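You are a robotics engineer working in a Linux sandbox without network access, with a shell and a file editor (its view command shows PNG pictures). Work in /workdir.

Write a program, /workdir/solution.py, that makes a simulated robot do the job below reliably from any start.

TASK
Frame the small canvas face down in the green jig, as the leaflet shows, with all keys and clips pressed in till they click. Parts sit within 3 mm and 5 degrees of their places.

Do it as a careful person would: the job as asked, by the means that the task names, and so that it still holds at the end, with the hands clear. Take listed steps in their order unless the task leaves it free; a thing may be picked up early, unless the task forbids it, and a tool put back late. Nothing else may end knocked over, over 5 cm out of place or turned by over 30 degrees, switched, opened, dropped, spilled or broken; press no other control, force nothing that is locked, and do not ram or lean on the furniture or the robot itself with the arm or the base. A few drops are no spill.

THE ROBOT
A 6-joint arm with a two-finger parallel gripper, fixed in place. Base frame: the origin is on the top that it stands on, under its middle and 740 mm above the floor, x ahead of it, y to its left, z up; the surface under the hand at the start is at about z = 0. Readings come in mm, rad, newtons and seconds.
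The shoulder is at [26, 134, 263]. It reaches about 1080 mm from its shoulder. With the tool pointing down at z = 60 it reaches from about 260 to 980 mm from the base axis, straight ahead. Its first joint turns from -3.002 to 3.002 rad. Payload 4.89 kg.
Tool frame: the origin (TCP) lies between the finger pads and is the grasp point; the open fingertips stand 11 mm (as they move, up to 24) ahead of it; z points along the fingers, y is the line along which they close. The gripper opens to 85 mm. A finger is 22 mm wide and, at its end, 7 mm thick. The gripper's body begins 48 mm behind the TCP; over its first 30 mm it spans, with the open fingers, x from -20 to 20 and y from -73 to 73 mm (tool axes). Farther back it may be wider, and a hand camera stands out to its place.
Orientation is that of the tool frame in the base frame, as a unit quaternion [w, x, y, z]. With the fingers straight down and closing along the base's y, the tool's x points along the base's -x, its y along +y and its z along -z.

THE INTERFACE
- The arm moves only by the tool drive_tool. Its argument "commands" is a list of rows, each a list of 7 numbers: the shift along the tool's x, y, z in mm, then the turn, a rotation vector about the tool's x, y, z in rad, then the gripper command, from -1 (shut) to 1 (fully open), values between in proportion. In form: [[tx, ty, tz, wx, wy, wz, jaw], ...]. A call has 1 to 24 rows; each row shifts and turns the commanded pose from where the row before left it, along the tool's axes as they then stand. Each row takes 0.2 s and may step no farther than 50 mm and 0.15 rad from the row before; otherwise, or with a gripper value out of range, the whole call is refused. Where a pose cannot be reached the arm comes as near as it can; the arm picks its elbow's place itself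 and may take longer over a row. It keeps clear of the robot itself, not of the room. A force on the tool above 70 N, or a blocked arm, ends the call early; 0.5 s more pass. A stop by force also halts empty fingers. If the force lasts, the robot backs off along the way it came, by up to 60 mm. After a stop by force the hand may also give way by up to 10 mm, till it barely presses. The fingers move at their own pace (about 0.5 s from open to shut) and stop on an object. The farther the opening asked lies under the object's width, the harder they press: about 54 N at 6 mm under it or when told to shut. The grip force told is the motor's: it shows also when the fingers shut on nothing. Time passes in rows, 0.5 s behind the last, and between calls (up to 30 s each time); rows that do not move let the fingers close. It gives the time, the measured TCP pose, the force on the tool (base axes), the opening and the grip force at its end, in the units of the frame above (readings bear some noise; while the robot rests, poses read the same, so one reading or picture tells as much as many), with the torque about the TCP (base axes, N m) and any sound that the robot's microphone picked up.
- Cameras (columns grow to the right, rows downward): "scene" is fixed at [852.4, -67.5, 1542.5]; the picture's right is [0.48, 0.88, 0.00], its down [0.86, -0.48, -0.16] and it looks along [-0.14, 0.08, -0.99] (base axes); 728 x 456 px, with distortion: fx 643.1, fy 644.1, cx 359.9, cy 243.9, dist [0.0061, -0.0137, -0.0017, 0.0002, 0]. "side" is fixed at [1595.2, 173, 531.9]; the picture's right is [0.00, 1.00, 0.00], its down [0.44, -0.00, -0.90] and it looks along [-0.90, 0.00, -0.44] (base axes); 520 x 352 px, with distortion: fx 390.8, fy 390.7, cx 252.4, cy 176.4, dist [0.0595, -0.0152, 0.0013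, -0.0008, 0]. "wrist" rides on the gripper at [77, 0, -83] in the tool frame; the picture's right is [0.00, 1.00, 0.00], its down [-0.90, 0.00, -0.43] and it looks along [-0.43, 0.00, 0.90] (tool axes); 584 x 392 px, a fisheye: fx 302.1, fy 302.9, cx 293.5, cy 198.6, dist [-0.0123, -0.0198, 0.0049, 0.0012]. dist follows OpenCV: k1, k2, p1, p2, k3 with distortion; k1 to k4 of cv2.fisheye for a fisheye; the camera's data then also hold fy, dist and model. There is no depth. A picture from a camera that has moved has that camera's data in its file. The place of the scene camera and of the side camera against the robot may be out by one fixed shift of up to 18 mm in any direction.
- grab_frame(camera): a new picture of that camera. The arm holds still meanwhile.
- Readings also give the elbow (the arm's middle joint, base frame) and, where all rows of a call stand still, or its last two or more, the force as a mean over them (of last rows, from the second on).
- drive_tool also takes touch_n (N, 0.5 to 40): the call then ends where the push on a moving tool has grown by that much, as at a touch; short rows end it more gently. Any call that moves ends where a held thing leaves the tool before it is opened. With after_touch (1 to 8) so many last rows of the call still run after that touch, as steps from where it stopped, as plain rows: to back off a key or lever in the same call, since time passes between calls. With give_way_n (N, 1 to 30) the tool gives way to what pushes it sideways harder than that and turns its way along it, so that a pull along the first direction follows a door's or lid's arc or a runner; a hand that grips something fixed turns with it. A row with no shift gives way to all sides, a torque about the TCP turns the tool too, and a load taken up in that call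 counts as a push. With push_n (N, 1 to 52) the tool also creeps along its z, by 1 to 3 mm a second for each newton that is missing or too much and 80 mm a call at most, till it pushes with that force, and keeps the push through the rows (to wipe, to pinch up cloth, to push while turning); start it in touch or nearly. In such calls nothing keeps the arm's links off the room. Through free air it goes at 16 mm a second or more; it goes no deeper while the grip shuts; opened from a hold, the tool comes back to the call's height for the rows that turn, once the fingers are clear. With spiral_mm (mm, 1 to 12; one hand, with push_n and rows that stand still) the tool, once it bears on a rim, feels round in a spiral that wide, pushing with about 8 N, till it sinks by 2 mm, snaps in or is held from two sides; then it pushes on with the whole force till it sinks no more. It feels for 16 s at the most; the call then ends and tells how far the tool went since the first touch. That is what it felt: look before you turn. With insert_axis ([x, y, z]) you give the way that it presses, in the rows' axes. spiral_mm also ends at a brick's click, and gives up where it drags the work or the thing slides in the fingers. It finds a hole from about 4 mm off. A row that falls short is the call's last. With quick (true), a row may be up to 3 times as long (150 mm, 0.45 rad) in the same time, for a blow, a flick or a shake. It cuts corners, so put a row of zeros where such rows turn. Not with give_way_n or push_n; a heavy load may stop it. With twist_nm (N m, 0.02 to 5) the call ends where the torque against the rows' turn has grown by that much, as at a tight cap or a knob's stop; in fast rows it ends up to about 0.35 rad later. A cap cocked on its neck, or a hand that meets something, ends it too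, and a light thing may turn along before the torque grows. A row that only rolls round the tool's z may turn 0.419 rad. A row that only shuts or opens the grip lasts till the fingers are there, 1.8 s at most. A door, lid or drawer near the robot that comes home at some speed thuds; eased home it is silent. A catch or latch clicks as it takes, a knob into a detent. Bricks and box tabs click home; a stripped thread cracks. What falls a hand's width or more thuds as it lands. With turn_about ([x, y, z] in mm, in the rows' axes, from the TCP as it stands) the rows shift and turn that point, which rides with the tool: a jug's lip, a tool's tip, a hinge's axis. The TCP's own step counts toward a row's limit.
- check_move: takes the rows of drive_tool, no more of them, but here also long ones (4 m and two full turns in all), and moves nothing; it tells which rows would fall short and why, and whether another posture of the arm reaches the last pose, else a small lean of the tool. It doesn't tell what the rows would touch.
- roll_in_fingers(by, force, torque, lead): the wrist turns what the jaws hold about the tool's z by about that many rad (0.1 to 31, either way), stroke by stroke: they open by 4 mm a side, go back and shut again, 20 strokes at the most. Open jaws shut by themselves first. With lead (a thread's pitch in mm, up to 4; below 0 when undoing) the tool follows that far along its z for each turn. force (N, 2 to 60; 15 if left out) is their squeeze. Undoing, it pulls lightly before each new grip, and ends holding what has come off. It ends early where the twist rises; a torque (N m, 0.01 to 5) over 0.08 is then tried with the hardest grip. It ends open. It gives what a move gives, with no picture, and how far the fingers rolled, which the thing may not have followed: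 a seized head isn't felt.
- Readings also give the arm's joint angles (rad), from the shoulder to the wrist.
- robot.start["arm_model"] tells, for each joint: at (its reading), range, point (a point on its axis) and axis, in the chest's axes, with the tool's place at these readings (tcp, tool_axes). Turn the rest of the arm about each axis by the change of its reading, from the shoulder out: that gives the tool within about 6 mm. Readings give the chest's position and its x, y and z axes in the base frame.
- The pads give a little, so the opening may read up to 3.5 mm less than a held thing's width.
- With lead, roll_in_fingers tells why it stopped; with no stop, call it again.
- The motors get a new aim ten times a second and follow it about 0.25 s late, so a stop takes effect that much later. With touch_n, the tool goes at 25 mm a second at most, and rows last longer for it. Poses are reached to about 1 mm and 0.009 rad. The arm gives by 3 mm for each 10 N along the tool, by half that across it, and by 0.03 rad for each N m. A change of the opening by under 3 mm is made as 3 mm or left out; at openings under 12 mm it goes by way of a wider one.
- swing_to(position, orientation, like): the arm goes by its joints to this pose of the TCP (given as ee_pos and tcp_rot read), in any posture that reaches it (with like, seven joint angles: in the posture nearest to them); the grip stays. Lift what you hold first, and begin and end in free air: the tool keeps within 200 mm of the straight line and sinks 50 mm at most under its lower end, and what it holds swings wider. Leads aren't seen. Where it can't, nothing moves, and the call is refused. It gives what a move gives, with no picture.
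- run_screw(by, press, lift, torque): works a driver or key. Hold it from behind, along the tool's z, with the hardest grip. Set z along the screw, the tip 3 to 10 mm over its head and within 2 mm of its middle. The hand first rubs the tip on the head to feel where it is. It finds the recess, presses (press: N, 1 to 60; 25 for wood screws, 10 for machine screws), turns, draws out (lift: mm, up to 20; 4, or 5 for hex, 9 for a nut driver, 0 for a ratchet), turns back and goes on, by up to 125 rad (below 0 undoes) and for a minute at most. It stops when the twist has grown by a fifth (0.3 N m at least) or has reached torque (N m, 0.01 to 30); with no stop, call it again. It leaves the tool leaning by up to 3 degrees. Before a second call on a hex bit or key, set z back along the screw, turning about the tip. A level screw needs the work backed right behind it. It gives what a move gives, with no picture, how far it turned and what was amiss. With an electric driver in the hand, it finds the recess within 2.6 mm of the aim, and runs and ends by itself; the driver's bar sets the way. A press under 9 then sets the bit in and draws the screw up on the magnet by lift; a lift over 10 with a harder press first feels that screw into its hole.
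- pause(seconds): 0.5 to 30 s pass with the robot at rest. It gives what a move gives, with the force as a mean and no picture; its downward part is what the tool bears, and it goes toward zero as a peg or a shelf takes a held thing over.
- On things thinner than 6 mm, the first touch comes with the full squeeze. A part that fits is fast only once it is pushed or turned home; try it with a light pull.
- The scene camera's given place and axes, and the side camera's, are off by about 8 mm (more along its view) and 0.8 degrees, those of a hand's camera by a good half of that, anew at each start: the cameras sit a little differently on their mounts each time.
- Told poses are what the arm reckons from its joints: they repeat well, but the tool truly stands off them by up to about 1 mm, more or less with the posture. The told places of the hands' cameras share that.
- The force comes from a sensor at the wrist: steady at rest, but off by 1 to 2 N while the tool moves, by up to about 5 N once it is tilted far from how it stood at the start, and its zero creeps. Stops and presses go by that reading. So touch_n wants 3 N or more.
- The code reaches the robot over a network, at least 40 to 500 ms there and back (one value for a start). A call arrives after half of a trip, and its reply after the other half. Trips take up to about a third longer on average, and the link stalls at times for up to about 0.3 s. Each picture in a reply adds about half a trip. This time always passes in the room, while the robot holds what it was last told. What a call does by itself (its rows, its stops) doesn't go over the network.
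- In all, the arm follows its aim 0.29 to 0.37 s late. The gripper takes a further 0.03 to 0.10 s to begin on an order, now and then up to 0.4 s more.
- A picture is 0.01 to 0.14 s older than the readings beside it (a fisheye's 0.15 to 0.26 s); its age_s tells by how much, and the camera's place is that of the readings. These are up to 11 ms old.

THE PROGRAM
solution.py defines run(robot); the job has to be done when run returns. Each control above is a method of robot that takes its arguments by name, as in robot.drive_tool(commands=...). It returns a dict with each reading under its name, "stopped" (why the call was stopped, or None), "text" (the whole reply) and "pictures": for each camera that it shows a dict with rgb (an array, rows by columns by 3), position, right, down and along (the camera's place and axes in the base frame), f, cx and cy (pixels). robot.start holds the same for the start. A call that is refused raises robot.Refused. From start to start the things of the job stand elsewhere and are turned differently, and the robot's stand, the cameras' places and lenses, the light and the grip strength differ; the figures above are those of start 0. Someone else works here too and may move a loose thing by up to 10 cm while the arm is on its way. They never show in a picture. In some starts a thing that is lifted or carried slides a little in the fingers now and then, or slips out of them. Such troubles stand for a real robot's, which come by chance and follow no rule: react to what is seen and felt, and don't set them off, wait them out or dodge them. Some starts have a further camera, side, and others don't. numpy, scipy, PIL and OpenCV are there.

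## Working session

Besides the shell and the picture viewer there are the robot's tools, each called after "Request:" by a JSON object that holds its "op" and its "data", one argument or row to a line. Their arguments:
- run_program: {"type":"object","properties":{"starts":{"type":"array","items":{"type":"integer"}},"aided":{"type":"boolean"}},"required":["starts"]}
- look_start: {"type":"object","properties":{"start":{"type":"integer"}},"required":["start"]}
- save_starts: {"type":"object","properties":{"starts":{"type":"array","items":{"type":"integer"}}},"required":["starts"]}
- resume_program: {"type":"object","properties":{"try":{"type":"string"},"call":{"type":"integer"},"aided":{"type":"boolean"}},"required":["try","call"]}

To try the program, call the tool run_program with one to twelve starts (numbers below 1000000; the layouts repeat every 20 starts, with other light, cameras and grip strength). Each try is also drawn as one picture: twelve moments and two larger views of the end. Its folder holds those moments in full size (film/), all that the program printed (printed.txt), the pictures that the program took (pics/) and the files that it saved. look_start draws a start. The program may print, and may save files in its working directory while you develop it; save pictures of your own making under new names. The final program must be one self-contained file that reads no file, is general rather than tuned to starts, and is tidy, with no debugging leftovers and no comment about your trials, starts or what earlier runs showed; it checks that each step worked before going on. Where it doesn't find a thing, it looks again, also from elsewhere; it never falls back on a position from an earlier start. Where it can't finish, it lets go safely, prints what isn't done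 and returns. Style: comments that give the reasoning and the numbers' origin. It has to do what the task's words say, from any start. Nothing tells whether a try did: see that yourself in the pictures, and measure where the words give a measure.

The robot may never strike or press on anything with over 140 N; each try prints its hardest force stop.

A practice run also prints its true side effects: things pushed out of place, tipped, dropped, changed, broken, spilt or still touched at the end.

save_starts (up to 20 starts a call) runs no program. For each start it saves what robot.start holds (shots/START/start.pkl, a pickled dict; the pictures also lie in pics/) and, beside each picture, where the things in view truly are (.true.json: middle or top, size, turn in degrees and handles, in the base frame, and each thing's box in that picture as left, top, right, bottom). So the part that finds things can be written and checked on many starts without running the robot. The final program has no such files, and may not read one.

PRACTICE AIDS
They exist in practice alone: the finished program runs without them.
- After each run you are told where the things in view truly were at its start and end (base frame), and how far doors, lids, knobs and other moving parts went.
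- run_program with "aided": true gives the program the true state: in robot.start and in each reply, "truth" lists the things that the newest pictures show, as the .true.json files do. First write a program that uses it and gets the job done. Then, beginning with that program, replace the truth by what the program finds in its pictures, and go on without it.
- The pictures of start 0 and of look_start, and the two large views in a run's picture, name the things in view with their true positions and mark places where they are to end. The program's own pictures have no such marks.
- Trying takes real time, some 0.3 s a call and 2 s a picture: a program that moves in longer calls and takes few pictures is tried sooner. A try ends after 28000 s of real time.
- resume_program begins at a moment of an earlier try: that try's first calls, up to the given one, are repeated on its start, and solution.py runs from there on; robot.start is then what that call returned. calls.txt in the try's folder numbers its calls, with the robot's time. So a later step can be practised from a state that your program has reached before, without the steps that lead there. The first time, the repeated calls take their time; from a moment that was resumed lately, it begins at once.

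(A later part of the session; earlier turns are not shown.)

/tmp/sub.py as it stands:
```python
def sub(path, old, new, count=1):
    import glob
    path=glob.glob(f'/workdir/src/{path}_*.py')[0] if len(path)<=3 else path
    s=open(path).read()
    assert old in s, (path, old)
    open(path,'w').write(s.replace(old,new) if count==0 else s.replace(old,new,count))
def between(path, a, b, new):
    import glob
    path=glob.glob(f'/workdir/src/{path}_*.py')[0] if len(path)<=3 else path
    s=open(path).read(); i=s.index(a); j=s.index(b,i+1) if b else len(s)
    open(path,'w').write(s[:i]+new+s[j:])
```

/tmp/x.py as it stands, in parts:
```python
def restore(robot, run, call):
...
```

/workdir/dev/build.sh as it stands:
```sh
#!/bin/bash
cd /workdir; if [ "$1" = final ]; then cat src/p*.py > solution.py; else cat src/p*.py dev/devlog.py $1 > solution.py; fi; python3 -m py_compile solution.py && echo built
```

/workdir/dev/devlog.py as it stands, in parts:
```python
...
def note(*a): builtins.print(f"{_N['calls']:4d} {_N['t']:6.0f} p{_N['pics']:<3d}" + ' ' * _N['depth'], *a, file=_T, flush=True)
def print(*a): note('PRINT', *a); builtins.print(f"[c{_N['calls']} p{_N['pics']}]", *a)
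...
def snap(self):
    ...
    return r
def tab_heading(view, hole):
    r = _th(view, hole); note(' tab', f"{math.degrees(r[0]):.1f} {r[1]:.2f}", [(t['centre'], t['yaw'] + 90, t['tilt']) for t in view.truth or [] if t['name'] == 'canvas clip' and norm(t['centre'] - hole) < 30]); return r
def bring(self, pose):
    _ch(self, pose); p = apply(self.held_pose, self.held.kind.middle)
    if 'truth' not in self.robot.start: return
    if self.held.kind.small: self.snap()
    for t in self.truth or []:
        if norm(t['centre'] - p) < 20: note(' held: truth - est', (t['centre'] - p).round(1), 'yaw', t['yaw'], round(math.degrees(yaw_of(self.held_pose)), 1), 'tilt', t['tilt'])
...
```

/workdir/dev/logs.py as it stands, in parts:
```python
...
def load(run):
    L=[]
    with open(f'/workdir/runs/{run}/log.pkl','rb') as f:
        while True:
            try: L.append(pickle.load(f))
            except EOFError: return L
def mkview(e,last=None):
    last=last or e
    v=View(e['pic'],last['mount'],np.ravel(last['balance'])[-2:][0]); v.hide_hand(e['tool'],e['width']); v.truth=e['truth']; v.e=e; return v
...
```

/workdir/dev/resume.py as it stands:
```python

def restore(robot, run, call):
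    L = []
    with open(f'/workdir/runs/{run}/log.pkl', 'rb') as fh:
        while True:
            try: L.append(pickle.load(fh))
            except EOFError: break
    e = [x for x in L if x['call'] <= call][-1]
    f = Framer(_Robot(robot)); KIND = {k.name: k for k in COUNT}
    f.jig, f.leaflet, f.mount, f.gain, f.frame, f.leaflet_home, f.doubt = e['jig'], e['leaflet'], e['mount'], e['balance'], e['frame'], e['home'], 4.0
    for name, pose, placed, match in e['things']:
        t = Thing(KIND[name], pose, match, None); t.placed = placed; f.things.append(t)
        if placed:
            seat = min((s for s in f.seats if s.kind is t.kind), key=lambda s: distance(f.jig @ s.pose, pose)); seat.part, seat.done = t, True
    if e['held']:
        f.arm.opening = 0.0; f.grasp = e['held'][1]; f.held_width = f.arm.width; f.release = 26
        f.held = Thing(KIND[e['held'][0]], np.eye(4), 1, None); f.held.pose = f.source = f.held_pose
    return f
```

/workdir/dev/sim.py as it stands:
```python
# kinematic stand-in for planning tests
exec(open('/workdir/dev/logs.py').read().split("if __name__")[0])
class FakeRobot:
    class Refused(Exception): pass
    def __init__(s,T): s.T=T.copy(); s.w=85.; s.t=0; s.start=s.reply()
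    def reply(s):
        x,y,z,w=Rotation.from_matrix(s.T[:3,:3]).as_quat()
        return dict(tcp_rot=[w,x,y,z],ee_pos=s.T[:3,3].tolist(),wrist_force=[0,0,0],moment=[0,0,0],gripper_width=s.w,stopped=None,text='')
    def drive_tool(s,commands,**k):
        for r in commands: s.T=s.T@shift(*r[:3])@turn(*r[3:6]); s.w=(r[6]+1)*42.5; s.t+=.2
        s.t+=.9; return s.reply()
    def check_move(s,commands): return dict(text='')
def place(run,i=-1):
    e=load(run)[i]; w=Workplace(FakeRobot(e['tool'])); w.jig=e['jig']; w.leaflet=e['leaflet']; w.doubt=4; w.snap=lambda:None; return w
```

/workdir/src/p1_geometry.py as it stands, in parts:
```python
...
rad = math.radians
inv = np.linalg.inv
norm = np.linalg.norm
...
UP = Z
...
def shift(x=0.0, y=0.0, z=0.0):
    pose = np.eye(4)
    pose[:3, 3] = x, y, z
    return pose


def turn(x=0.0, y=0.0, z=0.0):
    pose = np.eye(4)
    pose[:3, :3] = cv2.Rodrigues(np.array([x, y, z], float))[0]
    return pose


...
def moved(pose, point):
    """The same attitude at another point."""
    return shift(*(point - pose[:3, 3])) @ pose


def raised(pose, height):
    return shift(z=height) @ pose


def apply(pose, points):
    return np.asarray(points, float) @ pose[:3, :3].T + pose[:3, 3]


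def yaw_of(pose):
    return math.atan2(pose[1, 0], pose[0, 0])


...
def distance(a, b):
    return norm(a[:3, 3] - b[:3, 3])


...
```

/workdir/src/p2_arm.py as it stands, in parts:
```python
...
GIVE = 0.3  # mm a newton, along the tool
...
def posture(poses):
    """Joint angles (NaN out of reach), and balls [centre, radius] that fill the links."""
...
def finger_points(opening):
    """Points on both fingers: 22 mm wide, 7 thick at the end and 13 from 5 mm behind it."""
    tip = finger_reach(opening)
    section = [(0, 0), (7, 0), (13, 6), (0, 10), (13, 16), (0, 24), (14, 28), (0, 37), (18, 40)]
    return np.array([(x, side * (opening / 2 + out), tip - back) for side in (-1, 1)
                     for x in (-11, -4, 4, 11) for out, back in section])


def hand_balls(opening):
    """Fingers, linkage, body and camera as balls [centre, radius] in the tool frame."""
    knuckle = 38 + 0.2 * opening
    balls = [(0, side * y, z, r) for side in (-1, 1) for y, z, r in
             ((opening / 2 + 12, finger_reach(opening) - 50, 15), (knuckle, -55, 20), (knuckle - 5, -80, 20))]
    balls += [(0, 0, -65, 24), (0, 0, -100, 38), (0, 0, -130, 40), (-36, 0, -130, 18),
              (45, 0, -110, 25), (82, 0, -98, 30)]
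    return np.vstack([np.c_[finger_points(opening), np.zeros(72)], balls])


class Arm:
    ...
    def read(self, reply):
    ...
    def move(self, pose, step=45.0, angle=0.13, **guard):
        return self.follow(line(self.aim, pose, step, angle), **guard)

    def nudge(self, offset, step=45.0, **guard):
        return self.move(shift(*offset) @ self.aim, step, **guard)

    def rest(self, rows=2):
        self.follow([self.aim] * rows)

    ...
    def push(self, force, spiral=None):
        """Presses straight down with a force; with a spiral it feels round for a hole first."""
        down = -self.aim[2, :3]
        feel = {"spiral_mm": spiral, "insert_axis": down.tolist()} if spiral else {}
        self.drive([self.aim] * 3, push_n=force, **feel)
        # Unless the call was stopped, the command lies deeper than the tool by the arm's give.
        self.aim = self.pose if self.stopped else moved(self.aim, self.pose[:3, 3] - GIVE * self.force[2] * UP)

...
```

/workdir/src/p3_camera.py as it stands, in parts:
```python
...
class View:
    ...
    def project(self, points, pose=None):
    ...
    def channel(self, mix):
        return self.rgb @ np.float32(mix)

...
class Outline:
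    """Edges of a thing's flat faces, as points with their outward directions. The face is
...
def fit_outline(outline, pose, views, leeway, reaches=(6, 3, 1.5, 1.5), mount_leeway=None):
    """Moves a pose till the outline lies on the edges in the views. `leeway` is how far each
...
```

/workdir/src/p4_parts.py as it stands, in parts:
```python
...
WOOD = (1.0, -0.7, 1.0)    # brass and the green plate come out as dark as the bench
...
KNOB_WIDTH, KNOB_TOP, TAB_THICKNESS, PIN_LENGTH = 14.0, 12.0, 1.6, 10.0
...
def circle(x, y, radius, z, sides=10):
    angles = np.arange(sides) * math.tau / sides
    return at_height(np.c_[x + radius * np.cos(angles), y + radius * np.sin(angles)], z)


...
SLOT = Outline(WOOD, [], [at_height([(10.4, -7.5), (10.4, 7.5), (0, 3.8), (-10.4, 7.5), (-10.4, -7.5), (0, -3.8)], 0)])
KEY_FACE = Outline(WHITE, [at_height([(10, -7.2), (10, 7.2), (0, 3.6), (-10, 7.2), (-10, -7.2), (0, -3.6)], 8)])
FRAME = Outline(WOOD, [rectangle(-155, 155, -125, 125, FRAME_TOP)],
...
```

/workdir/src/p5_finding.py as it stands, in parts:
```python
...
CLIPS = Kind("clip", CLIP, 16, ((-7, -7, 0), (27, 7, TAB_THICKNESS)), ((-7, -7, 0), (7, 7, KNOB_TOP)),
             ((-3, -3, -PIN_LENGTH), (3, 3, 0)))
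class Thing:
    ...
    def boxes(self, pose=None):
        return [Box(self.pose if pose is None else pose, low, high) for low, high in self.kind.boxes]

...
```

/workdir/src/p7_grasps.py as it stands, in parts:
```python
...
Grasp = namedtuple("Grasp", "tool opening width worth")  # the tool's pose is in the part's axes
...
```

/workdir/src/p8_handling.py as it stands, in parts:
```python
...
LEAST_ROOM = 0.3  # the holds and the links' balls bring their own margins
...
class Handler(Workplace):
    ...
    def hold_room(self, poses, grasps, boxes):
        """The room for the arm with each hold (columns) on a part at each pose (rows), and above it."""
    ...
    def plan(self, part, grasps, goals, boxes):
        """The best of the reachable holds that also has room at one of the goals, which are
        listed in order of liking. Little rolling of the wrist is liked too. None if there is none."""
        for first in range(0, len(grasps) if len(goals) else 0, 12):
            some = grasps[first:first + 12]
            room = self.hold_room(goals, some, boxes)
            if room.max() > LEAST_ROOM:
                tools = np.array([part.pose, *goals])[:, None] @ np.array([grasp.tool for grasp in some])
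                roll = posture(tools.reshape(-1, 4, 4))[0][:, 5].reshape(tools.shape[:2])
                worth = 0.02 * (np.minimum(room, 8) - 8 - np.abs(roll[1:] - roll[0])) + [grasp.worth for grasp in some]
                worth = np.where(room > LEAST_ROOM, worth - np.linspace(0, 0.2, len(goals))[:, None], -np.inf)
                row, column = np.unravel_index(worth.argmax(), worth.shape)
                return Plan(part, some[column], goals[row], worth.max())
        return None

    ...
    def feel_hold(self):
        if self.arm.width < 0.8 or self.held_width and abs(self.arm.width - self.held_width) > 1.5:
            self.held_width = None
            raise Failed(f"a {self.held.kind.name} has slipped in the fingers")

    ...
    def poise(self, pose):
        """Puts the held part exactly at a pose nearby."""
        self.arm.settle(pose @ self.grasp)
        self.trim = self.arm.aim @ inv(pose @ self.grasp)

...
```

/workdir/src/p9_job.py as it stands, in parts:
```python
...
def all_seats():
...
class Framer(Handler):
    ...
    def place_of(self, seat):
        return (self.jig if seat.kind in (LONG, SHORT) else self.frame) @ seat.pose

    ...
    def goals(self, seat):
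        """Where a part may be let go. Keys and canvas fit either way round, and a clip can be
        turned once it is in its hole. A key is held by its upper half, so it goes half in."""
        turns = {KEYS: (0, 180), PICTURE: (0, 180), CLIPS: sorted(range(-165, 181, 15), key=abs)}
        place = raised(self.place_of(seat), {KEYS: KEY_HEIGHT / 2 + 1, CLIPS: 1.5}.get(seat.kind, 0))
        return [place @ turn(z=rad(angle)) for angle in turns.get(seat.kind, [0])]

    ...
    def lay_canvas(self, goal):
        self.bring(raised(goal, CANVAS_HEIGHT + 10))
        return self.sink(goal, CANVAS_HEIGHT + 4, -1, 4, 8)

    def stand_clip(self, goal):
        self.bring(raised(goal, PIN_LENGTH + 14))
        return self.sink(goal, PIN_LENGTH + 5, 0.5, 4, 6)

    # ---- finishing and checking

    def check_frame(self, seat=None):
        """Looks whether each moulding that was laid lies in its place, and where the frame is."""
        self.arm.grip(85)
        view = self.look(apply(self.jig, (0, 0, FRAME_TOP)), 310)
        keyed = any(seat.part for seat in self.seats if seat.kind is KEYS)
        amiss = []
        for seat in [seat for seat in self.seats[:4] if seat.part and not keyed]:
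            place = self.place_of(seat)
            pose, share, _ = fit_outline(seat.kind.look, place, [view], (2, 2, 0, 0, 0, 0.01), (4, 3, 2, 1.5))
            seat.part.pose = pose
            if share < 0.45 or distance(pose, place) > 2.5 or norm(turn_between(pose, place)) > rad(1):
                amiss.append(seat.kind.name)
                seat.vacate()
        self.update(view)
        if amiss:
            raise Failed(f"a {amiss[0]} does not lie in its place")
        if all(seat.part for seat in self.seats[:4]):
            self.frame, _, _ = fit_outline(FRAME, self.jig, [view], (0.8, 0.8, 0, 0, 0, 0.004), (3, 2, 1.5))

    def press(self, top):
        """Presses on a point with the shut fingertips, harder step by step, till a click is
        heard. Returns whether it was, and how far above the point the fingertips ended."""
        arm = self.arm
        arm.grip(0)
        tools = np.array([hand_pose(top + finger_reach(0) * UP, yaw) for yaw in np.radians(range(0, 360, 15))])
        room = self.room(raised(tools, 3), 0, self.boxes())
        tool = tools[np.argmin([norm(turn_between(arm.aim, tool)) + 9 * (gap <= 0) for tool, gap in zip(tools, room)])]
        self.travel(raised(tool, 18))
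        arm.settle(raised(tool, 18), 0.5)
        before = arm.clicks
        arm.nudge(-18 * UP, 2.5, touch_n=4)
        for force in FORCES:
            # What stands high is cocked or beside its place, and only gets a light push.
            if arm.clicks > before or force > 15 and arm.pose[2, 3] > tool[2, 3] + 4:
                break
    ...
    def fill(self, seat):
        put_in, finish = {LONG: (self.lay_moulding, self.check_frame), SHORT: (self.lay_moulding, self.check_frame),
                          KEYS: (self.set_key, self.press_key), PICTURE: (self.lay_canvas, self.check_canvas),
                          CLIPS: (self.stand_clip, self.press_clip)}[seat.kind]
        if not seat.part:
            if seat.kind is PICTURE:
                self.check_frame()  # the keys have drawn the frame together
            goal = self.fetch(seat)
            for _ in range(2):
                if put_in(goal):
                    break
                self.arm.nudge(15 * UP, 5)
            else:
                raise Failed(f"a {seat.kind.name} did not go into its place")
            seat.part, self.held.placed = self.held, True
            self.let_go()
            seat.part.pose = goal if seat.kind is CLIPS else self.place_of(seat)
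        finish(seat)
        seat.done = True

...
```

View /workdir/view/a.jpg

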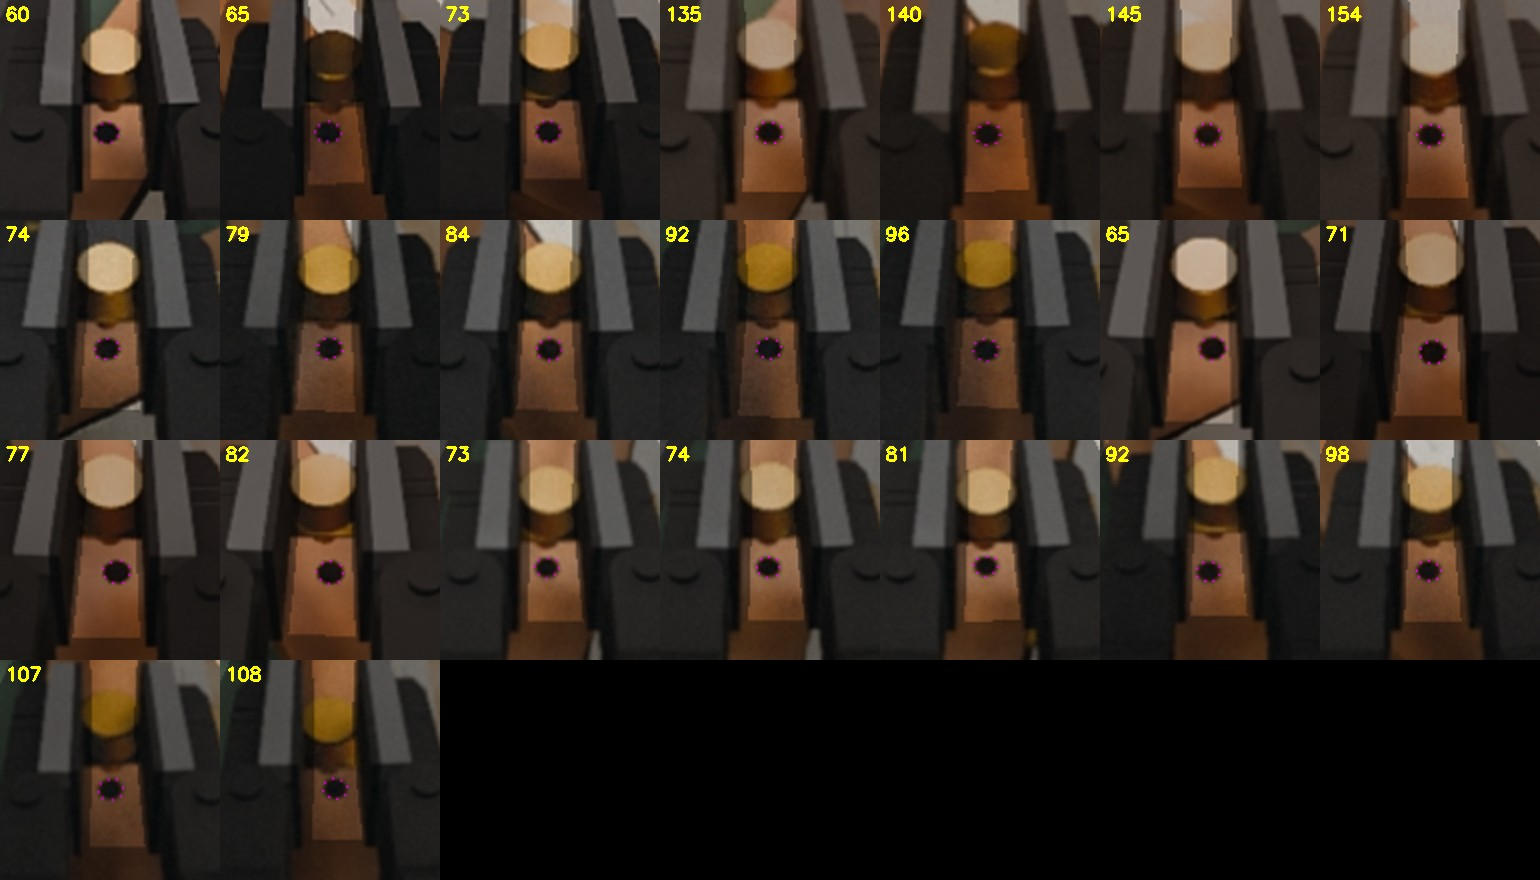

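```bash
cd /workdir; export OMP_NUM_THREADS=1 OPENBLAS_NUM_THREADS=1; cat > /tmp/h2.py <<'EOF'
exec(open('dev/sim.py').read())
HOLE = Outline(WOOD, [], [circle(0, 0, 3.3, 0, 16)])
def knob_offset(view, top, across):
    offsets = np.arange(-2, 2.01, 0.1)
    probes = top + (offsets[:, None] + [-7.4, -6.2, 6.2, 7.4])[..., None] * across
    red = map_coordinates(cv2.GaussianBlur(view.channel((1,0,-0.5)), (0, 0), 0.7), view.project(probes).T[::-1], order=1)
    s=[-1, 1, 1, -1] @ red
    return offsets[s.argmax()], s.max()
for run in ['017_start10','017_start19','019_start0','019_start7','019_start12']:
    L=load(run)
    for i,e in enumerate(L):
        if 'stand_clip' in e['by'] and e['held']:
            v=mkview(e); held=e['tool']@inv(e['held'][1])
            seat=min((e['frame']@s.pose for s in all_seats() if s.kind is CLIPS),key=lambda p:distance(p,held))
            p,share,_=fit_outline(HOLE,seat,[v],(1.5,1.5,0,0,0,0),(2.5,2,1.5))
            a=e['tool'][:3,2]*[1,1,0]; a/=norm(a); b=np.cross(UP,a); d=p[:3,3]-seat[:3,3]
            k,s=knob_offset(v,apply(held,12*UP),b)
            K=Outline((1,0,-.5),[circle(0,0,7,12,24)]); v.usable[:]=1
            q,sh,_=fit_outline(K,held,[v],(1.5,1.5,0,0,0,0),(2.5,2,1.5)); dk=q[:3,3]-held[:3,3]
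            print(run,i,f"hole a {d@a:.1f} b {d@b:.1f}  knob b {k:.1f} ({s:.0f}) | fit {sh:.2f} a {dk@a:.1f} b {dk@b:.1f}", e['held'][1][:3,3].round(1))
EOF
python3 /tmp/h2.py; for r in 017_start10 017_start19 019_start0 019_start7 019_start12; do echo $r; grep -A3 "sink" runs/$r/trace.txt | grep " = " | tail -8 | cut -c1-150; done
```

```text
017_start10 60 hole a -0.8 b 0.7  knob b 0.5 (161) | fit 0.62 a -0.7 b 0.2 [  0.  -19.7  19.9]
017_start10 65 hole a -0.6 b 0.3  knob b 0.0 (22) | fit 0.33 a -0.9 b 0.7 [  0.  -20.2  20.2]
017_start10 73 hole a -0.5 b 0.2  knob b 0.0 (171) | fit 0.58 a 0.1 b -0.2 [  0.  -20.   19.9]
017_start19 135 hole a -0.3 b 0.1  knob b 0.2 (97) | fit 0.71 a 0.3 b 0.2 [  0.  -19.9  19.4]
017_start19 140 hole a -0.9 b 0.5  knob b -0.2 (26) | fit 0.38 a -0.8 b 0.6 [  0.  -20.4  20.6]
017_start19 145 hole a -1.0 b 0.4  knob b 0.0 (100) | fit 0.58 a -0.8 b 0.1 [  0.  -20.3  19.9]
017_start19 154 hole a -0.9 b -0.2  knob b 0.4 (74) | fit 0.54 a 0.1 b 0.4 [  0.  -20.6  19.6]
019_start0 74 hole a 0.3 b 0.7  knob b 0.5 (132) | fit 0.71 a -1.3 b 0.2 [  0.  -20.1  19.8]
019_start0 79 hole a 0.3 b 0.1  knob b -0.5 (140) | fit 0.46 a -0.4 b -0.4 [  0.  -20.2  20.8]
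019_start0 84 hole a 0.0 b 0.2  knob b -0.3 (156) | fit 0.62 a 0.0 b -0.4 [  0.  -20.4  20.7]
019_start0 92 hole a 0.4 b 0.2  knob b 0.8 (106) | fit 0.42 a 0.5 b 0.6 [  0.  -20.4  19.2]
019_start0 96 hole a -0.1 b 1.0  knob b 0.3 (102) | fit 0.46 a -0.1 b 0.4 [  0.  -20.1  19.6]
019_start7 65 hole a 0.5 b -0.4  knob b -0.4 (124) | fit 0.58 a -0.9 b -0.6 [  0.  -20.   19.9]
019_start7 71 hole a -0.7 b -0.5  knob b -0.1 (117) | fit 0.58 a -0.4 b -0.2 [  0.  -20.1  19.8]
019_start7 77 hole a -0.5 b -1.5  knob b -0.2 (129) | fit 0.58 a -0.2 b -0.4 [  0.  -20.2  19.8]
019_start7 82 hole a -0.8 b 0.0  knob b 0.2 (133) | fit 0.50 a 0.7 b 0.2 [  0.  -19.6  20.3]
019_start12 73 hole a 0.6 b 0.6  knob b 0.6 (134) | fit 0.62 a -0.6 b 0.5 [  0.  -20.   19.2]
019_start12 74 hole a 0.7 b 0.3  knob b 0.7 (133) | fit 0.67 a 0.1 b 0.7 [  0.  -20.   19.2]
019_start12 81 hole a 1.1 b 0.9  knob b 0.6 (132) | fit 0.62 a -0.2 b 0.7 [  0.  -19.8  20.1]
019_start12 92 hole a -0.8 b 0.3  knob b 0.0 (149) | fit 0.67 a 0.3 b -0.0 [  0.  -20.5  20.1]
019_start12 98 hole a -0.3 b 0.4  knob b -0.3 (139) | fit 0.71 a 0.1 b -0.3 [  0.  -20.   19.7]
019_start12 107 hole a 0.2 b -0.2  knob b 0.7 (87) | fit 0.46 a 0.1 b 0.7 [  0.  -20.   19.5]
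019_start12 108 hole a 0.1 b -1.5  knob b 1.3 (49) | fit 0.17 a -0.7 b 1.2 [  0.  -20.   19.5]
017_start10
 601    431 p44    = True [136.2 105.5  33.8]/-45.9 F [-2.09  0.78  8.1 ] M [-0.08  0.02  0.01] w 19.9
 637    481 p47    = True [-139.2 -109.5   36. ]/-45.0 F [-1.55  1.26  7.97] M [-0.1  -0.08  0.  ] w 19.9
 672    530 p50    = True [ 138.2 -109.1   37.8]/44.3 F [-0.4  0.4  0.4] M [-0.07 -0.04  0.  ] w 19.9
 716    590 p53    = True [-137.8  106.7   34.5]/44.9 F [-1.13  0.2   7.49] M [-0.11 -0.04 -0.01] w 19.9
 764    653 p57    = True [-0.1 -0.6 18.8]/0.0 F [-0.3  0.4 -1.1] M [-0.07 -0.04  0.  ] w 22.1
 800    701 p61    = True [ -0.8 105.5  38.7]/-60.1 F [-1.79 -0.13  4.21] M [-0.01 -0.01 -0.22] w 14.0
 864    782 p66    = True [  -0.2 -106.5   37.4]/60.3 F [-0.8 -6.5 -2.4] M [ 0.1   0.54 -0.77] w 14.0
 963    910 p74    = True [133.9  -0.8  33.7]/119.8 F [-0.97 -5.09 -2.05] M [-0.77  0.34  0.01] w 14.0
017_start19
1001    716 p56    = False [ 0.9 -1.3 26.3]/0.0 F [-0.99  0.2   3.36] M [ 0.06  0.15 -0.03] w 22.0
1013    730 p57    = False [-0.2 -1.4 25.5]/0.6 F [-0.52  0.44  3.57] M [-0.2   0.09 -0.08] w 22.0
1025    744 p58    = False [-0.2 -1.4 25.7]/0.7 F [-1.08  0.29  3.38] M [ 0.41 -0.01  0.14] w 22.0
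2668   1424 p132   = True [ 0.5 -0.2 18.5]/-0.0 F [0.4 0.6 1.4] M [-0.06  0.    0.09] w 22.0
2708   1484 p136   = True [  0.5 105.6  37.4]/-63.1 F [-0.44  1.99  8.84] M [-0.48 -0.02 -0.15] w 13.6
2779   1578 p141   = True [  -0.5 -106.9   36.7]/59.9 F [ 1.85 -0.26  5.59] M [ 0.01 -0.04 -0.12] w 13.6
2854   1673 p146   = True [135.8  -0.3  38.4]/119.6 F [1.7 0.3 2.1] M [ 0.32  0.04 -0.22] w 14.0
2979   1837 p155   = True [-136.1   -0.2   37.7]/-29.9 F [0.95 1.6  6.51] M [-0.55 -0.15  0.24] w 13.6
019_start0
 407    579 p53    = True [ 138.9 -108.3   36.9]/45.5 F [-1.   1.1  0.1] M [-0.14 -0.12  0.02] w 20.1
 535    771 p67    = True [-137.5  108.4   37.1]/45.4 F [-0.6  1.2  0.3] M [-0.16 -0.07 -0.01] w 20.1
 586    841 p71    = True [ 0.7 -2.9 19.5]/-0.5 F [0.29 1.14 4.58] M [-0.13  0.16 -0.1 ] w 22.0
 626    905 p75    = True [  0.6 106.1  38. ]/-30.4 F [-4.91  1.42  5.26] M [-0.06 -0.2  -0.72] w 13.9
 695    988 p80    = True [   0.7 -105.9   38.3]/74.5 F [ 1.04 -1.4   5.42] M [ 0.1   0.06 -0.19] w 13.9
 761   1066 p85    = True [136.2   0.1  38.3]/150.3 F [4.  0.5 1.5] M [ 0.23  0.22 -0.69] w 13.9
 862   1206 p93    = False [-131.2    0.8   46.2]/4.2 F [-2.41  2.9   7.66] M [-0.52 -0.59 -0.18] w 13.9
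 900   1262 p97    = True [-135.2   -0.8   37.8]/4.1 F [-3.12  2.25  6.24] M [-0.12 -0.17 -0.26] w 13.9
019_start7
 341    448 p44    = True [-138.1 -108.    37.6]/-45.1 F [ 0.1 -0.1  0.5] M [-0.01  0.02  0.  ] w 20.0
 388    502 p48    = True [ 138.2 -108.8   37.1]/45.7 F [-0.4  0.   0.4] M [-0.02 -0.02  0.02] w 20.0
 460    590 p55    = True [-138.2  108.3   37.3]/44.6 F [-0.3 -0.1  0.8] M [ 0.01 -0.03  0.01] w 20.0
 531    682 p62    = True [-0.5 -0.7 18.7]/0.2 F [-0.3 -0.4 -1.1] M [ 0.04 -0.02  0.  ] w 22.0
 567    742 p66    = True [  0.1 106.9  36.7]/-30.1 F [ 1.38 -1.33  7.06] M [ 0.12 -0.11 -0.07] w 14.0
 658    862 p72    = False [  -2.2 -101.1   44.7]/70.8 F [1.32 1.11 8.68] M [ 0.16 -0.11 -0.07] w 14.0
 711    941 p78    = True [  -1.3 -104.7   35.7]/71.7 F [1.66 1.61 8.23] M [ 0.28 -0.06  0.07] w 14.0
 782   1026 p83    = True [135.7   0.2  37.4]/149.6 F [-2.04  1.79  5.91] M [ 0.03  0.22 -0.11] w 14.0
019_start12
 477    594 p66    = True [-137.7  108.5   37.5]/45.3 F [-0.3 -0.7  0.6] M [ 0.13 -0.06 -0.02] w 20.0
 518    646 p70    = True [-1.  -0.2 18.7]/0.2 F [-0.5  0.3 -1. ] M [ 0.18 -0.11  0.05] w 22.1
 558    710 p74    = False [ -0.7 110.2  44.9]/-72.0 F [ 4.57  0.83 10.22] M [-0.69 -0.05  0.57] w 14.0
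 570    729 p75    = False [ -1.2 109.6  44.7]/-72.5 F [ 4.42  1.18 10.32] M [-0.57  0.01  0.54] w 14.0
 645    826 p82    = True [ -1.  105.9  37.7]/-74.0 F [4.4  2.22 9.06] M [-0.65  0.04  0.59] w 14.0
 767    993 p93    = True [  -0.7 -106.4   35.9]/71.9 F [1.61 2.84 5.07] M [ 0.01  0.02 -0.15] w 14.0
 853   1099 p99    = True [135.5  -0.5  38.6]/150.2 F [3.5 0.4 0.6] M [ 0.03  0.22 -0.38] w 14.0
 956   1244 p108   = False [-134.    -0.8   43.7]/2.5 F [1.88 4.54 9.83] M [-0.07 -0.43  0.4 ] w 13.1
```

```bash
cd /workdir; cp -r src /tmp/src_028; cat > /tmp/e6.py <<'EOF'
exec(open('/tmp/sub.py').read())
sub('p2','''    """Fingers, linkage, body and camera as balls [centre, radius] in the tool frame."""''',
'''    """Fingers, collar, linkage, body and camera as balls [centre, radius] in the tool frame."""''')
sub('p2','''    return np.vstack([np.c_[finger_points(opening), np.zeros(72)], balls])''',
'''    points = np.vstack([finger_points(opening), circle(0, 0, 54, -82, 16), circle(0, 0, 54, -115, 16)])
    return np.vstack([np.c_[points, np.zeros(len(points))], balls])''')
sub('p2','''        # Unless the call was stopped, the command lies deeper than the tool by the arm's give.
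        self.aim = self.pose if self.stopped else moved(self.aim, self.pose[:3, 3] - GIVE * self.force[2] * UP)''',
'''        # After a plain push the command lies deeper than the tool by the arm's give.
        deeper = moved(self.aim, self.pose[:3, 3] - GIVE * self.force[2] * UP)
        self.aim = self.pose if self.stopped or spiral else deeper''')
sub('p4','''KEY_FACE = ''','''HOLE = Outline(WOOD, [], [circle(0, 0, 3.3, 0, 16)])
KEY_FACE = ''')
sub('p5','''def tab_heading(view, hole):''','''def knob_offset(view, top, across):
    """How far along the jaws' line a held clip's knob, bright between the dark pads, is seen
    from where it is reckoned to be."""
    offsets = np.arange(-2, 2.01, 0.1)
    probes = top + (offsets[:, None] + [-7.4, -6.2, 6.2, 7.4])[..., None] * across
    image = cv2.GaussianBlur(view.channel((1, 0, -0.5)), (0, 0), 0.7)
    return offsets[np.argmax([-1, 1, 1, -1] @ map_coordinates(image, view.project(probes).T[::-1], order=1))]


def tab_heading(view, hole):''')
sub('p8','''        listed in order of liking. Little rolling of the wrist is liked too. None if there is none."""''',
'''        listed in order of liking. Little rolling of the wrist is liked too, and a wrist that is
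        not nearly straight, where it moves unsteadily. None if there is no such hold."""''')
sub('p8','''                roll = posture(tools.reshape(-1, 4, 4))[0][:, 5].reshape(tools.shape[:2])
                worth = 0.02 * (np.minimum(room, 8) - 8 - np.abs(roll[1:] - roll[0])) + [grasp.worth for grasp in some]
''','''                side, roll = posture(tools.reshape(-1, 4, 4))[0].T[4:].reshape(2, *tools.shape[:2])
                worth = 0.02 * (np.minimum(room, 8) - 8 - np.abs(roll[1:] - roll[0])) + [grasp.worth for grasp in some]
                worth -= np.maximum(0.55 - np.sin(side[1:]), 0)
''')
sub('p9','''        turned once it is in its hole. A key is held by its upper half, so it goes half in."""''',
'''        turned once it is in its hole. Keys and clips are only started into their places."""''')
sub('p9','CLIPS: 1.5}','CLIPS: PIN_LENGTH}')
between('p9','    def stand_clip(self, goal):','    # ---- finishing and checking','''    def stand_clip(self, goal):
        """The pin has 0.4 mm of play. Tilted, its lower edge dips into the hole from some way off
        and is drawn on till the far wall centres it. Half in, it drops home when it is let go."""
        arm, tool, mouth = self.arm, goal @ self.grasp, raised(goal, -PIN_LENGTH)
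        along = np.cross(tool[:3, 1], UP)
        along *= math.copysign(1, along @ tool[:3, 2]) / norm(along)
        axes = np.array([along, np.cross(UP, along), UP])
        self.bring(raised(goal, 14))
        view = self.snap()
        hole, share, _ = fit_outline(HOLE, mouth, [view], (1.5, 1.5, 0, 0, 0, 0), (2.5, 2, 1.5))
        origin = (hole if share > 0.7 else mouth)[:3, 3]
        origin = origin - knob_offset(view, apply(self.held_pose, KNOB_TOP * UP), axes[1]) * axes[1]

        def at(ahead, aside, up, tilt=14):
            return shift(*origin + [ahead, aside, up] @ axes) @ turn(*rad(tilt) * axes[1]) @ moved(goal, PIN_LENGTH * UP)

        def tip():
            return axes @ (apply(self.held_pose, -PIN_LENGTH * UP) - origin)

        for aside in (0, 1.3, -1.3):
            arm.move(at(-7, aside, 5) @ self.grasp, 10, 0.1)
            self.poise(at(-7, aside, 5))
            arm.rest(3)
            unloaded = arm.force  # the sensor is off by up to 5 N with the hand so tilted
            self.guide(at(-7, aside, -3), 1, touch_n=4)
            wood = tip()[2]
            self.guide(at(-4, aside, wood), 1.5)
            for ahead in range(-2, 6):
                self.guide(at(ahead, aside, wood - 2), 1)
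                against, _, up = axes @ (arm.force - unloaded) * [-1, 1, 1]
                if against > 3 + 0.6 * max(up, 0):  # more than friction accounts for
                    self.guide(at(tip()[0] - 0.5, tip()[1], wood - 4.8, 5), 1)
                    break
            self.feel_hold()
            if tip()[2] < wood - 3.2:
                return True
            arm.nudge(7 * UP, 3)
        return False

''')
sub('p9','seat.part.pose = goal if seat.kind is CLIPS else self.place_of(seat)','seat.part.pose = moved(goal, self.place_of(seat)[:3, 3])')
EOF
python3 /tmp/e6.py
cat > /tmp/exp.py <<'EOF'
_g = Handler.guide
def guide(self, pose, step, **k):
    r = _g(self, pose, step, **k)
    fr = _inspect.stack(0)[1]
    if fr.function == 'stand_clip':
        l = fr.frame.f_locals
        note('   g', l['axes'] @ (apply(pose, -PIN_LENGTH * UP) - l['origin']), l['tip'](), 'F', (l['axes'] @ (self.arm.force - l['unloaded'])).round(1), r)
    return r
Handler.guide = guide
EOF
cat /tmp/exp.py >> dev/devlog.py
cat > /tmp/exp.py <<'EOF'
def run(robot):
    f = restore(robot, '019_start12', 551); arm = f.arm
    seat = next(s for s in f.seats if not s.done)
    goals = f.goals(seat); g = Grasp(f.grasp, 26, 14, 1.0); grasp = f.grasp
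    ok = [goal for goal, r in zip(goals, f.hold_room(goals, [g], f.boxes())[:, 0]) if r > LEAST_ROOM]
    print(len(ok), [round(math.degrees(yaw_of(inv(f.jig) @ x))) for x in ok])
    rng = np.random.default_rng(0)
    for k in range(10):
        goal = ok[k % len(ok)]
        try:
            r = f.stand_clip(goal); f.snap()
            print(k, r, posture(arm.pose[None])[0][0, 4], [(t['centre'], t['yaw'], t['tilt']) for t in f.truth if t['name'] == 'canvas clip' and t['centre'][2] > 30], arm.force)
        except Failed as e: print(k, e)
        arm.nudge(20 * UP, 4)
EOF
cat dev/resume.py /tmp/exp.py > /tmp/x.py; dev/build.sh /tmp/x.py
```

```text
built
```

Request:
{"op": "resume_program", "data": {
  "try": "019_start12",
  "call": 551,
  "aided": true
}}

```text
start 12: the program ran to its end; ended at 1308 s after 579 calls; force stops 0; side effects: frame clip3 is still touched; picture: runs/028_start12/film.png
truly, at the start (base frame, mm): long frame moulding middle [350.0, 160.0, 12.0], turned 179.0 degrees; short frame moulding middle [391.0, 12.0, 12.0], turned -179.0 degrees; long frame moulding middle [321.0, 94.0, 12.0], turned 2.0 degrees; short frame moulding middle [418.0, -68.0, 12.0], turned -1.0 degrees; small canvas middle [426.0, 749.0, 9.0], turned 90.0 degrees; dovetail key middle [275.0, 779.0, 8.0], turned -113.0 degrees; canvas clip middle [127.0, 443.0, 7.0], turned 154.0 degrees; dovetail key middle [267.0, 670.0, 8.0], turned -61.0 degrees; canvas clip middle [58.0, 892.0, 7.0], turned 76.0 degrees; dovetail key middle [93.0, 716.0, 8.0], turned 96.0 degrees; canvas clip middle [267.0, 586.0, 9.0], turned 70.0 degrees; dovetail key middle [121.0, 561.0, 8.0], turned -150.0 degrees; canvas clip middle [27.0, 685.0, 7.0],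 turned 128.0 degrees; leaflet middle [-14.0, 410.0, 133.0], turned 91.0 degrees; clip holder middle [170.0, 760.0, 8.0], turned 90.0 degrees
truly, at the end (base frame, mm): long frame moulding middle [240.0, 401.0, 24.0], turned -90.0 degrees; short frame moulding middle [345.0, 535.0, 24.0], turned 180.0 degrees; long frame moulding middle [450.0, 400.0, 24.0], turned 90.0 degrees; short frame moulding middle [345.0, 265.0, 24.0], turned 0.0 degrees; small canvas middle [344.0, 401.0, 27.0], turned 90.0 degrees; dovetail key middle [237.0, 263.0, 28.0], turned -90.0 degrees; canvas clip middle [127.0, 443.0, 7.0], turned 154.0 degrees; dovetail key middle [453.0, 538.0, 28.0], turned -89.0 degrees; canvas clip middle [58.0, 892.0, 7.0], turned 76.0 degrees; canvas clip middle [267.0, 586.0, 9.0], turned 70.0 degrees; dovetail key middle [237.0, 538.0, 28.0], turned -180.0 degrees; canvas clip middle [241.0, 411.0, 70.0], turned -16.0 degrees; leaflet middle [-14.0, 410.0, 133.0], turned 91.0 degrees; clip holder middle [170.0, 760.0, 8.0], turned 90.0 degrees
[c0 p0] 8 [-45, -30, -15, 15, 30, 45, 120, 105]
[c23 p3] 0 True 0.6298094789230847 [([245.0, 407.0, 42.0], -45.0, 7)] [3.53 4.61 3.77]
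[c86 p6] 1 False 0.8165472234842754 [([240.0, 412.0, 50.0], -20.0, 33)] [2.12 1.89 3.3 ]
[c146 p9] 2 False 0.9505945066072062 [([235.0, 413.0, 49.0], -1.0, 41)] [1.63 2.99 2.92]
[c209 p12] 3 False 1.2415228310997901 [([232.0, 410.0, 49.0], 30.0, 43)] [0.79 3.13 2.08]
[c268 p15] 4 False 1.3874570496190346 [([229.0, 407.0, 49.0], 46.0, 44)] [1.21 2.79 1.16]
[c330 p18] 5 False 1.5355120973303382 [([228.0, 403.0, 48.0], 60.0, 44)] [0.87 2.71 0.6 ]
[c393 p21] 6 False 2.3004876521101343 [([232.0, 389.0, 49.0], 135.0, 44)] [ 1.66  0.93 -1.28]
[c456 p24] 7 False 2.148742842161206 [([229.0, 391.0, 48.0], 121.0, 44)] [ 1.53  1.18 -0.63]
[c515 p27] 8 False 0.686389570773535 [([244.0, 410.0, 48.0], -30.0, 45)] [2.39 1.81 3.51]
[c578 p30] 9 False 0.8150190679889189 [([241.0, 411.0, 50.0], -16.0, 45)] [2.21 1.58 2.83]
```

```bash
cd /workdir; grep -v "> check" runs/028_start12/trace.txt | head -80 | cut -c1-170
```

```text
   0      0 p0   PRINT 8 [-45, -30, -15, 15, 30, 45, 120, 105]
   4    690 p1    held: truth - est [-0.2  0.1 -1.3] yaw -46.0 45.0 tilt 1
   6    692 p2    fit stand_clip 1.00 [-0.4  0.8  0.   0.   0.   0. ]
  14    700 p2     >  stopped in row 7: the force on the tool changed by as much as was asked; th [252.3 386.6  70. ] [2.8 2.  3.9]
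  14    700 p2      g [-7.  0. -3.] [-6.49 -0.29  0.8 ] F [-0.1  0.2  0.3] True
  15    702 p2      g [-4.  -0.   0.8] [-4.3   0.49  0.6 ] F [-0.3  0.8 -0.3] False
  16    703 p2      g [-2.   0.  -1.2] [-2.73  1.14  0.53] F [-2.4  2.4  7.6] False
  17    704 p2      g [-1.   0.  -1.2] [-2.5   0.87  0.44] F [-2.2  1.8  7.4] False
  18    705 p2      g [ 0.   0.  -1.2] [-0.46  0.5  -0.27] F [-0.3 -1.7  1.5] False
  19    706 p2      g [ 1.  -0.  -1.2] [ 0.23  0.28 -0.78] F [-0.6 -0.5  0.7] False
  20    707 p2      g [ 2.  -0.  -1.2] [ 0.73  0.3  -1.03] F [-3.3 -2.   0.3] False
  21    711 p2      g [ 0.23  0.3  -4.  ] [ 0.02  0.25 -4.08] F [ 1.4 -2.3  0.2] False
  23    712 p3   PRINT 0 True 0.6298094789230847 [([245.0, 407.0, 42.0], -45.0, 7)] [3.53 4.61 3.77]
  28    716 p4    held: truth - est [ 0.6 -0.2 -1.1] yaw -30.0 60.0 tilt 2
  30    717 p5    fit stand_clip 1.00 [-0.4  0.4  0.   0.   0.   0. ]
  38    726 p5     >  stopped in row 8: the force on the tool changed by as much as was asked; th [255.5 389.1  69.9] [1.9 2.4 4.5]
  38    726 p5      g [-7.  0. -3.] [-7.21  0.16  0.71] F [0.7 0.6 1. ] True
  39    727 p5      g [-4.    0.    0.71] [-6.06  0.2   0.6 ] F [-2.2  1.7  4.1] False
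  40    728 p5      g [-2.    0.   -1.29] [-3.58  0.15  0.06] F [-0.7  2.8 10.9] False
  41    730 p5      g [-1.   -0.   -1.29] [-3.44  0.17  0.04] F [-1.1  0.9  7.9] False
  42    730 p5      g [ 0.    0.   -1.29] [-3.04 -0.2  -0.18] F [-2.2  1.6  7.6] False
  43    731 p5      g [ 1.    0.   -1.29] [-1.97 -0.07 -0.3 ] F [-2.7  2.2  7.5] False
  44    732 p5      g [ 2.   -0.   -1.29] [-1.05 -0.46 -0.3 ] F [-2.8  2.   7.5] False
  45    733 p5      g [ 3.   -0.   -1.29] [ 0.98 -0.58 -1.41] F [-1.1  2.1  5. ] False
  46    734 p5      g [ 4.   -0.   -1.29] [ 3.55 -0.02 -2.71] F [0.3 0.7 0. ] False
  47    735 p5      g [ 5.    0.   -1.29] [ 3.93 -0.65 -2.42] F [-0.2  1.  -0.5] False
  56    746 p5     >  stopped in row 9: the force on the tool changed by as much as was asked; th [254.8 388.9  68.4] [3.  2.9 4. ]
  56    746 p5      g [-7.   1.3 -3. ] [-6.77  0.67 -0.82] F [-0.1 -0.7  0.5] True
  57    747 p5      g [-4.    1.3  -0.82] [-3.31  2.09 -0.22] F [0.1 0.3 0.4] False
  58    748 p5      g [-2.    1.3  -2.82] [-2.33  1.51 -0.9 ] F [-1.3  1.9  4.8] False
  59    749 p5      g [-1.    1.3  -2.82] [-2.19  1.51 -0.81] F [-1.8 -0.2  4.3] False
  60    750 p5      g [ 0.    1.3  -2.82] [-1.33  1.22 -1.11] F [-2.   0.9  4.4] False
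  61    752 p5      g [ 1.    1.3  -2.82] [-0.29  1.01 -0.91] F [-2.2  0.7  3.6] False
  62    752 p5      g [ 2.    1.3  -2.82] [ 1.15  1.16 -1.24] F [-1.8 -0.   3.6] False
  63    753 p5      g [ 3.    1.3  -2.82] [ 2.42  0.88 -1.51] F [-0.7 -0.3  3. ] False
  64    754 p5      g [ 4.    1.3  -2.82] [ 3.43  0.53 -1.8 ] F [-0.9 -0.9  2. ] False
  65    755 p5      g [ 5.    1.3  -2.82] [ 4.21  1.16 -1.73] F [-2.6 -2.3  1.2] False
  74    766 p5     >  stopped in row 9: the force on the tool changed by as much as was asked; th [255.9 390.6  68.3] [2.5 2.4 4.3]
  74    766 p5      g [-7.  -1.3 -3. ] [-6.87 -1.35 -0.92] F [-0.  -0.2  1.4] True
  75    767 p5      g [-4.   -1.3  -0.92] [-3.59 -1.31 -0.2 ] F [-0.4  0.5  0.8] False
  76    768 p5      g [-2.   -1.3  -2.92] [-3.49 -1.83 -0.99] F [-2.   0.1  9.3] False
  77    770 p5      g [-1.   -1.3  -2.92] [-3.41 -1.82 -1.07] F [-1.4  0.4  8.3] False
  78    771 p5      g [-0.   -1.3  -2.92] [-2.5  -1.96 -1.21] F [-4.  -0.2  7.8] False
  79    772 p5      g [ 1.   -1.3  -2.92] [-0.58 -1.71 -1.47] F [-2.7 -0.2  3.6] False
  80    773 p5      g [ 2.   -1.3  -2.92] [ 0.97 -1.76 -1.18] F [-2.8  0.2  4.2] False
  81    774 p5      g [ 3.   -1.3  -2.92] [ 1.07 -1.74 -1.21] F [-3.7 -0.3  4.1] False
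  82    774 p5      g [ 4.   -1.3  -2.92] [ 3.8  -1.7  -1.97] F [-0.5  0.6  3.1] False
  83    776 p5      g [ 5.   -1.3  -2.92] [ 4.23 -1.48 -2.14] F [ 0.3 -0.6  2.6] False
  86    778 p6   PRINT 1 False 0.8165472234842754 [([240.0, 412.0, 50.0], -20.0, 33)] [2.12 1.89 3.3 ]
  91    782 p7    held: truth - est [ 1.3 -0.2 -0.5] yaw -7.0 74.8 tilt 19
  93    783 p8    fit stand_clip 0.75 [-0.3  1.1  0.   0.   0.   0. ]
  98    790 p8     >  stopped in row 8: the force on the tool changed by as much as was asked; th [257.1 394.7  67.7] [1.4 2.6 3.9]
  98    790 p8      g [-7.  0. -3.] [-7.2  -0.29 -1.47] F [0.2 0.3 0.2] True
  99    791 p8      g [-4.   -0.   -1.47] [-4.36 -0.41 -1.58] F [-2.9  0.3  3.7] False
 100    793 p8      g [-2.    0.   -3.47] [-3.07 -0.43 -1.85] F [-3.1  1.   9.4] False
 101    794 p8      g [-1.    0.   -3.47] [-2.46 -0.56 -2.11] F [-4.9  1.1  6.6] False
 102    795 p8      g [ 0.    0.   -3.47] [-1.9  -0.66 -2.21] F [-5.   1.1  6.4] False
 103    796 p8      g [ 1.   -0.   -3.47] [-1.34 -0.82 -2.31] F [-4.8  1.1  6.3] False
 104    797 p8      g [ 2.   -0.   -3.47] [-0.3  -0.51 -2.41] F [-5.  -1.1  6.5] False
 105    798 p8      g [ 3.   -0.   -3.47] [ 0.38 -0.73 -2.51] F [-5.2  0.3  7.4] False
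 106    799 p8      g [ 4.    0.   -3.47] [ 1.62 -0.36 -2.4 ] F [-5.2 -0.9  6.9] False
 107    799 p8      g [ 5.    0.   -3.47] [ 5.02  0.06 -4.24] F [-1.1  1.   1. ] False
 116    810 p8     >  stopped in row 8: the force on the tool changed by as much as was asked; th [256.5 394.3  66.6] [1.6 2.4 3.9]
 116    810 p8      g [-7.   1.3 -3. ] [-6.67  0.26 -2.55] F [0.2 0.4 1.2] True
 117    811 p8      g [-4.    1.3  -2.55] [-4.61  0.71 -2.45] F [0.4 0.1 0.4] False
 118    812 p8      g [-2.    1.3  -4.55] [-3.78  0.31 -2.75] F [-1.7  0.8  8.2] False
 119    813 p8      g [-1.    1.3  -4.55] [-3.54  0.31 -2.77] F [-3.5 -0.9  7.8] False
 120    814 p8      g [-0.    1.3  -4.55] [-3.2   0.28 -2.71] F [-4.7  0.4  8. ] False
 121    815 p8      g [ 1.    1.3  -4.55] [-2.4  -0.02 -2.61] F [-5.3  0.8  8.3] False
 122    816 p8      g [ 2.    1.3  -4.55] [-1.06  0.37 -2.5 ] F [-4.7 -1.3  7.4] False
 123    817 p8      g [ 3.    1.3  -4.55] [-0.41  0.3  -2.61] F [-4.6  0.4  7.8] False
 124    818 p8      g [ 4.    1.3  -4.55] [ 0.29  0.39 -2.71] F [-5.2  0.3  7.7] False
 125    819 p8      g [ 5.    1.3  -4.55] [ 1.46  0.22 -2.5 ] F [-6.   0.1  8. ] False
 134    830 p8     >  stopped in row 8: the force on the tool changed by as much as was asked; th [257.8 396.3  66.6] [1.9 2.4 3.4]
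 134    830 p8      g [-7.  -1.3 -3. ] [-7.64 -1.81 -2.64] F [-0.2  0.7  0.4] True
 135    832 p8      g [-4.   -1.3  -2.64] [-2.72 -2.08 -2.55] F [0.9 0.5 0.5] False
 136    833 p8      g [-2.   -1.3  -4.64] [-2.63 -2.31 -2.57] F [-1.6  1.2  8.1] False
 137    834 p8      g [-1.   -1.3  -4.64] [-2.51 -2.3  -2.61] F [-4.7  1.7  7.6] False
 138    835 p8      g [ 0.   -1.3  -4.64] [-1.5  -2.27 -2.7 ] F [-5.  -0.4  7.4] False
 139    836 p8      g [ 1.   -1.3  -4.64] [-0.85 -1.99 -2.6 ] F [-5.5 -0.5  7.2] False
```

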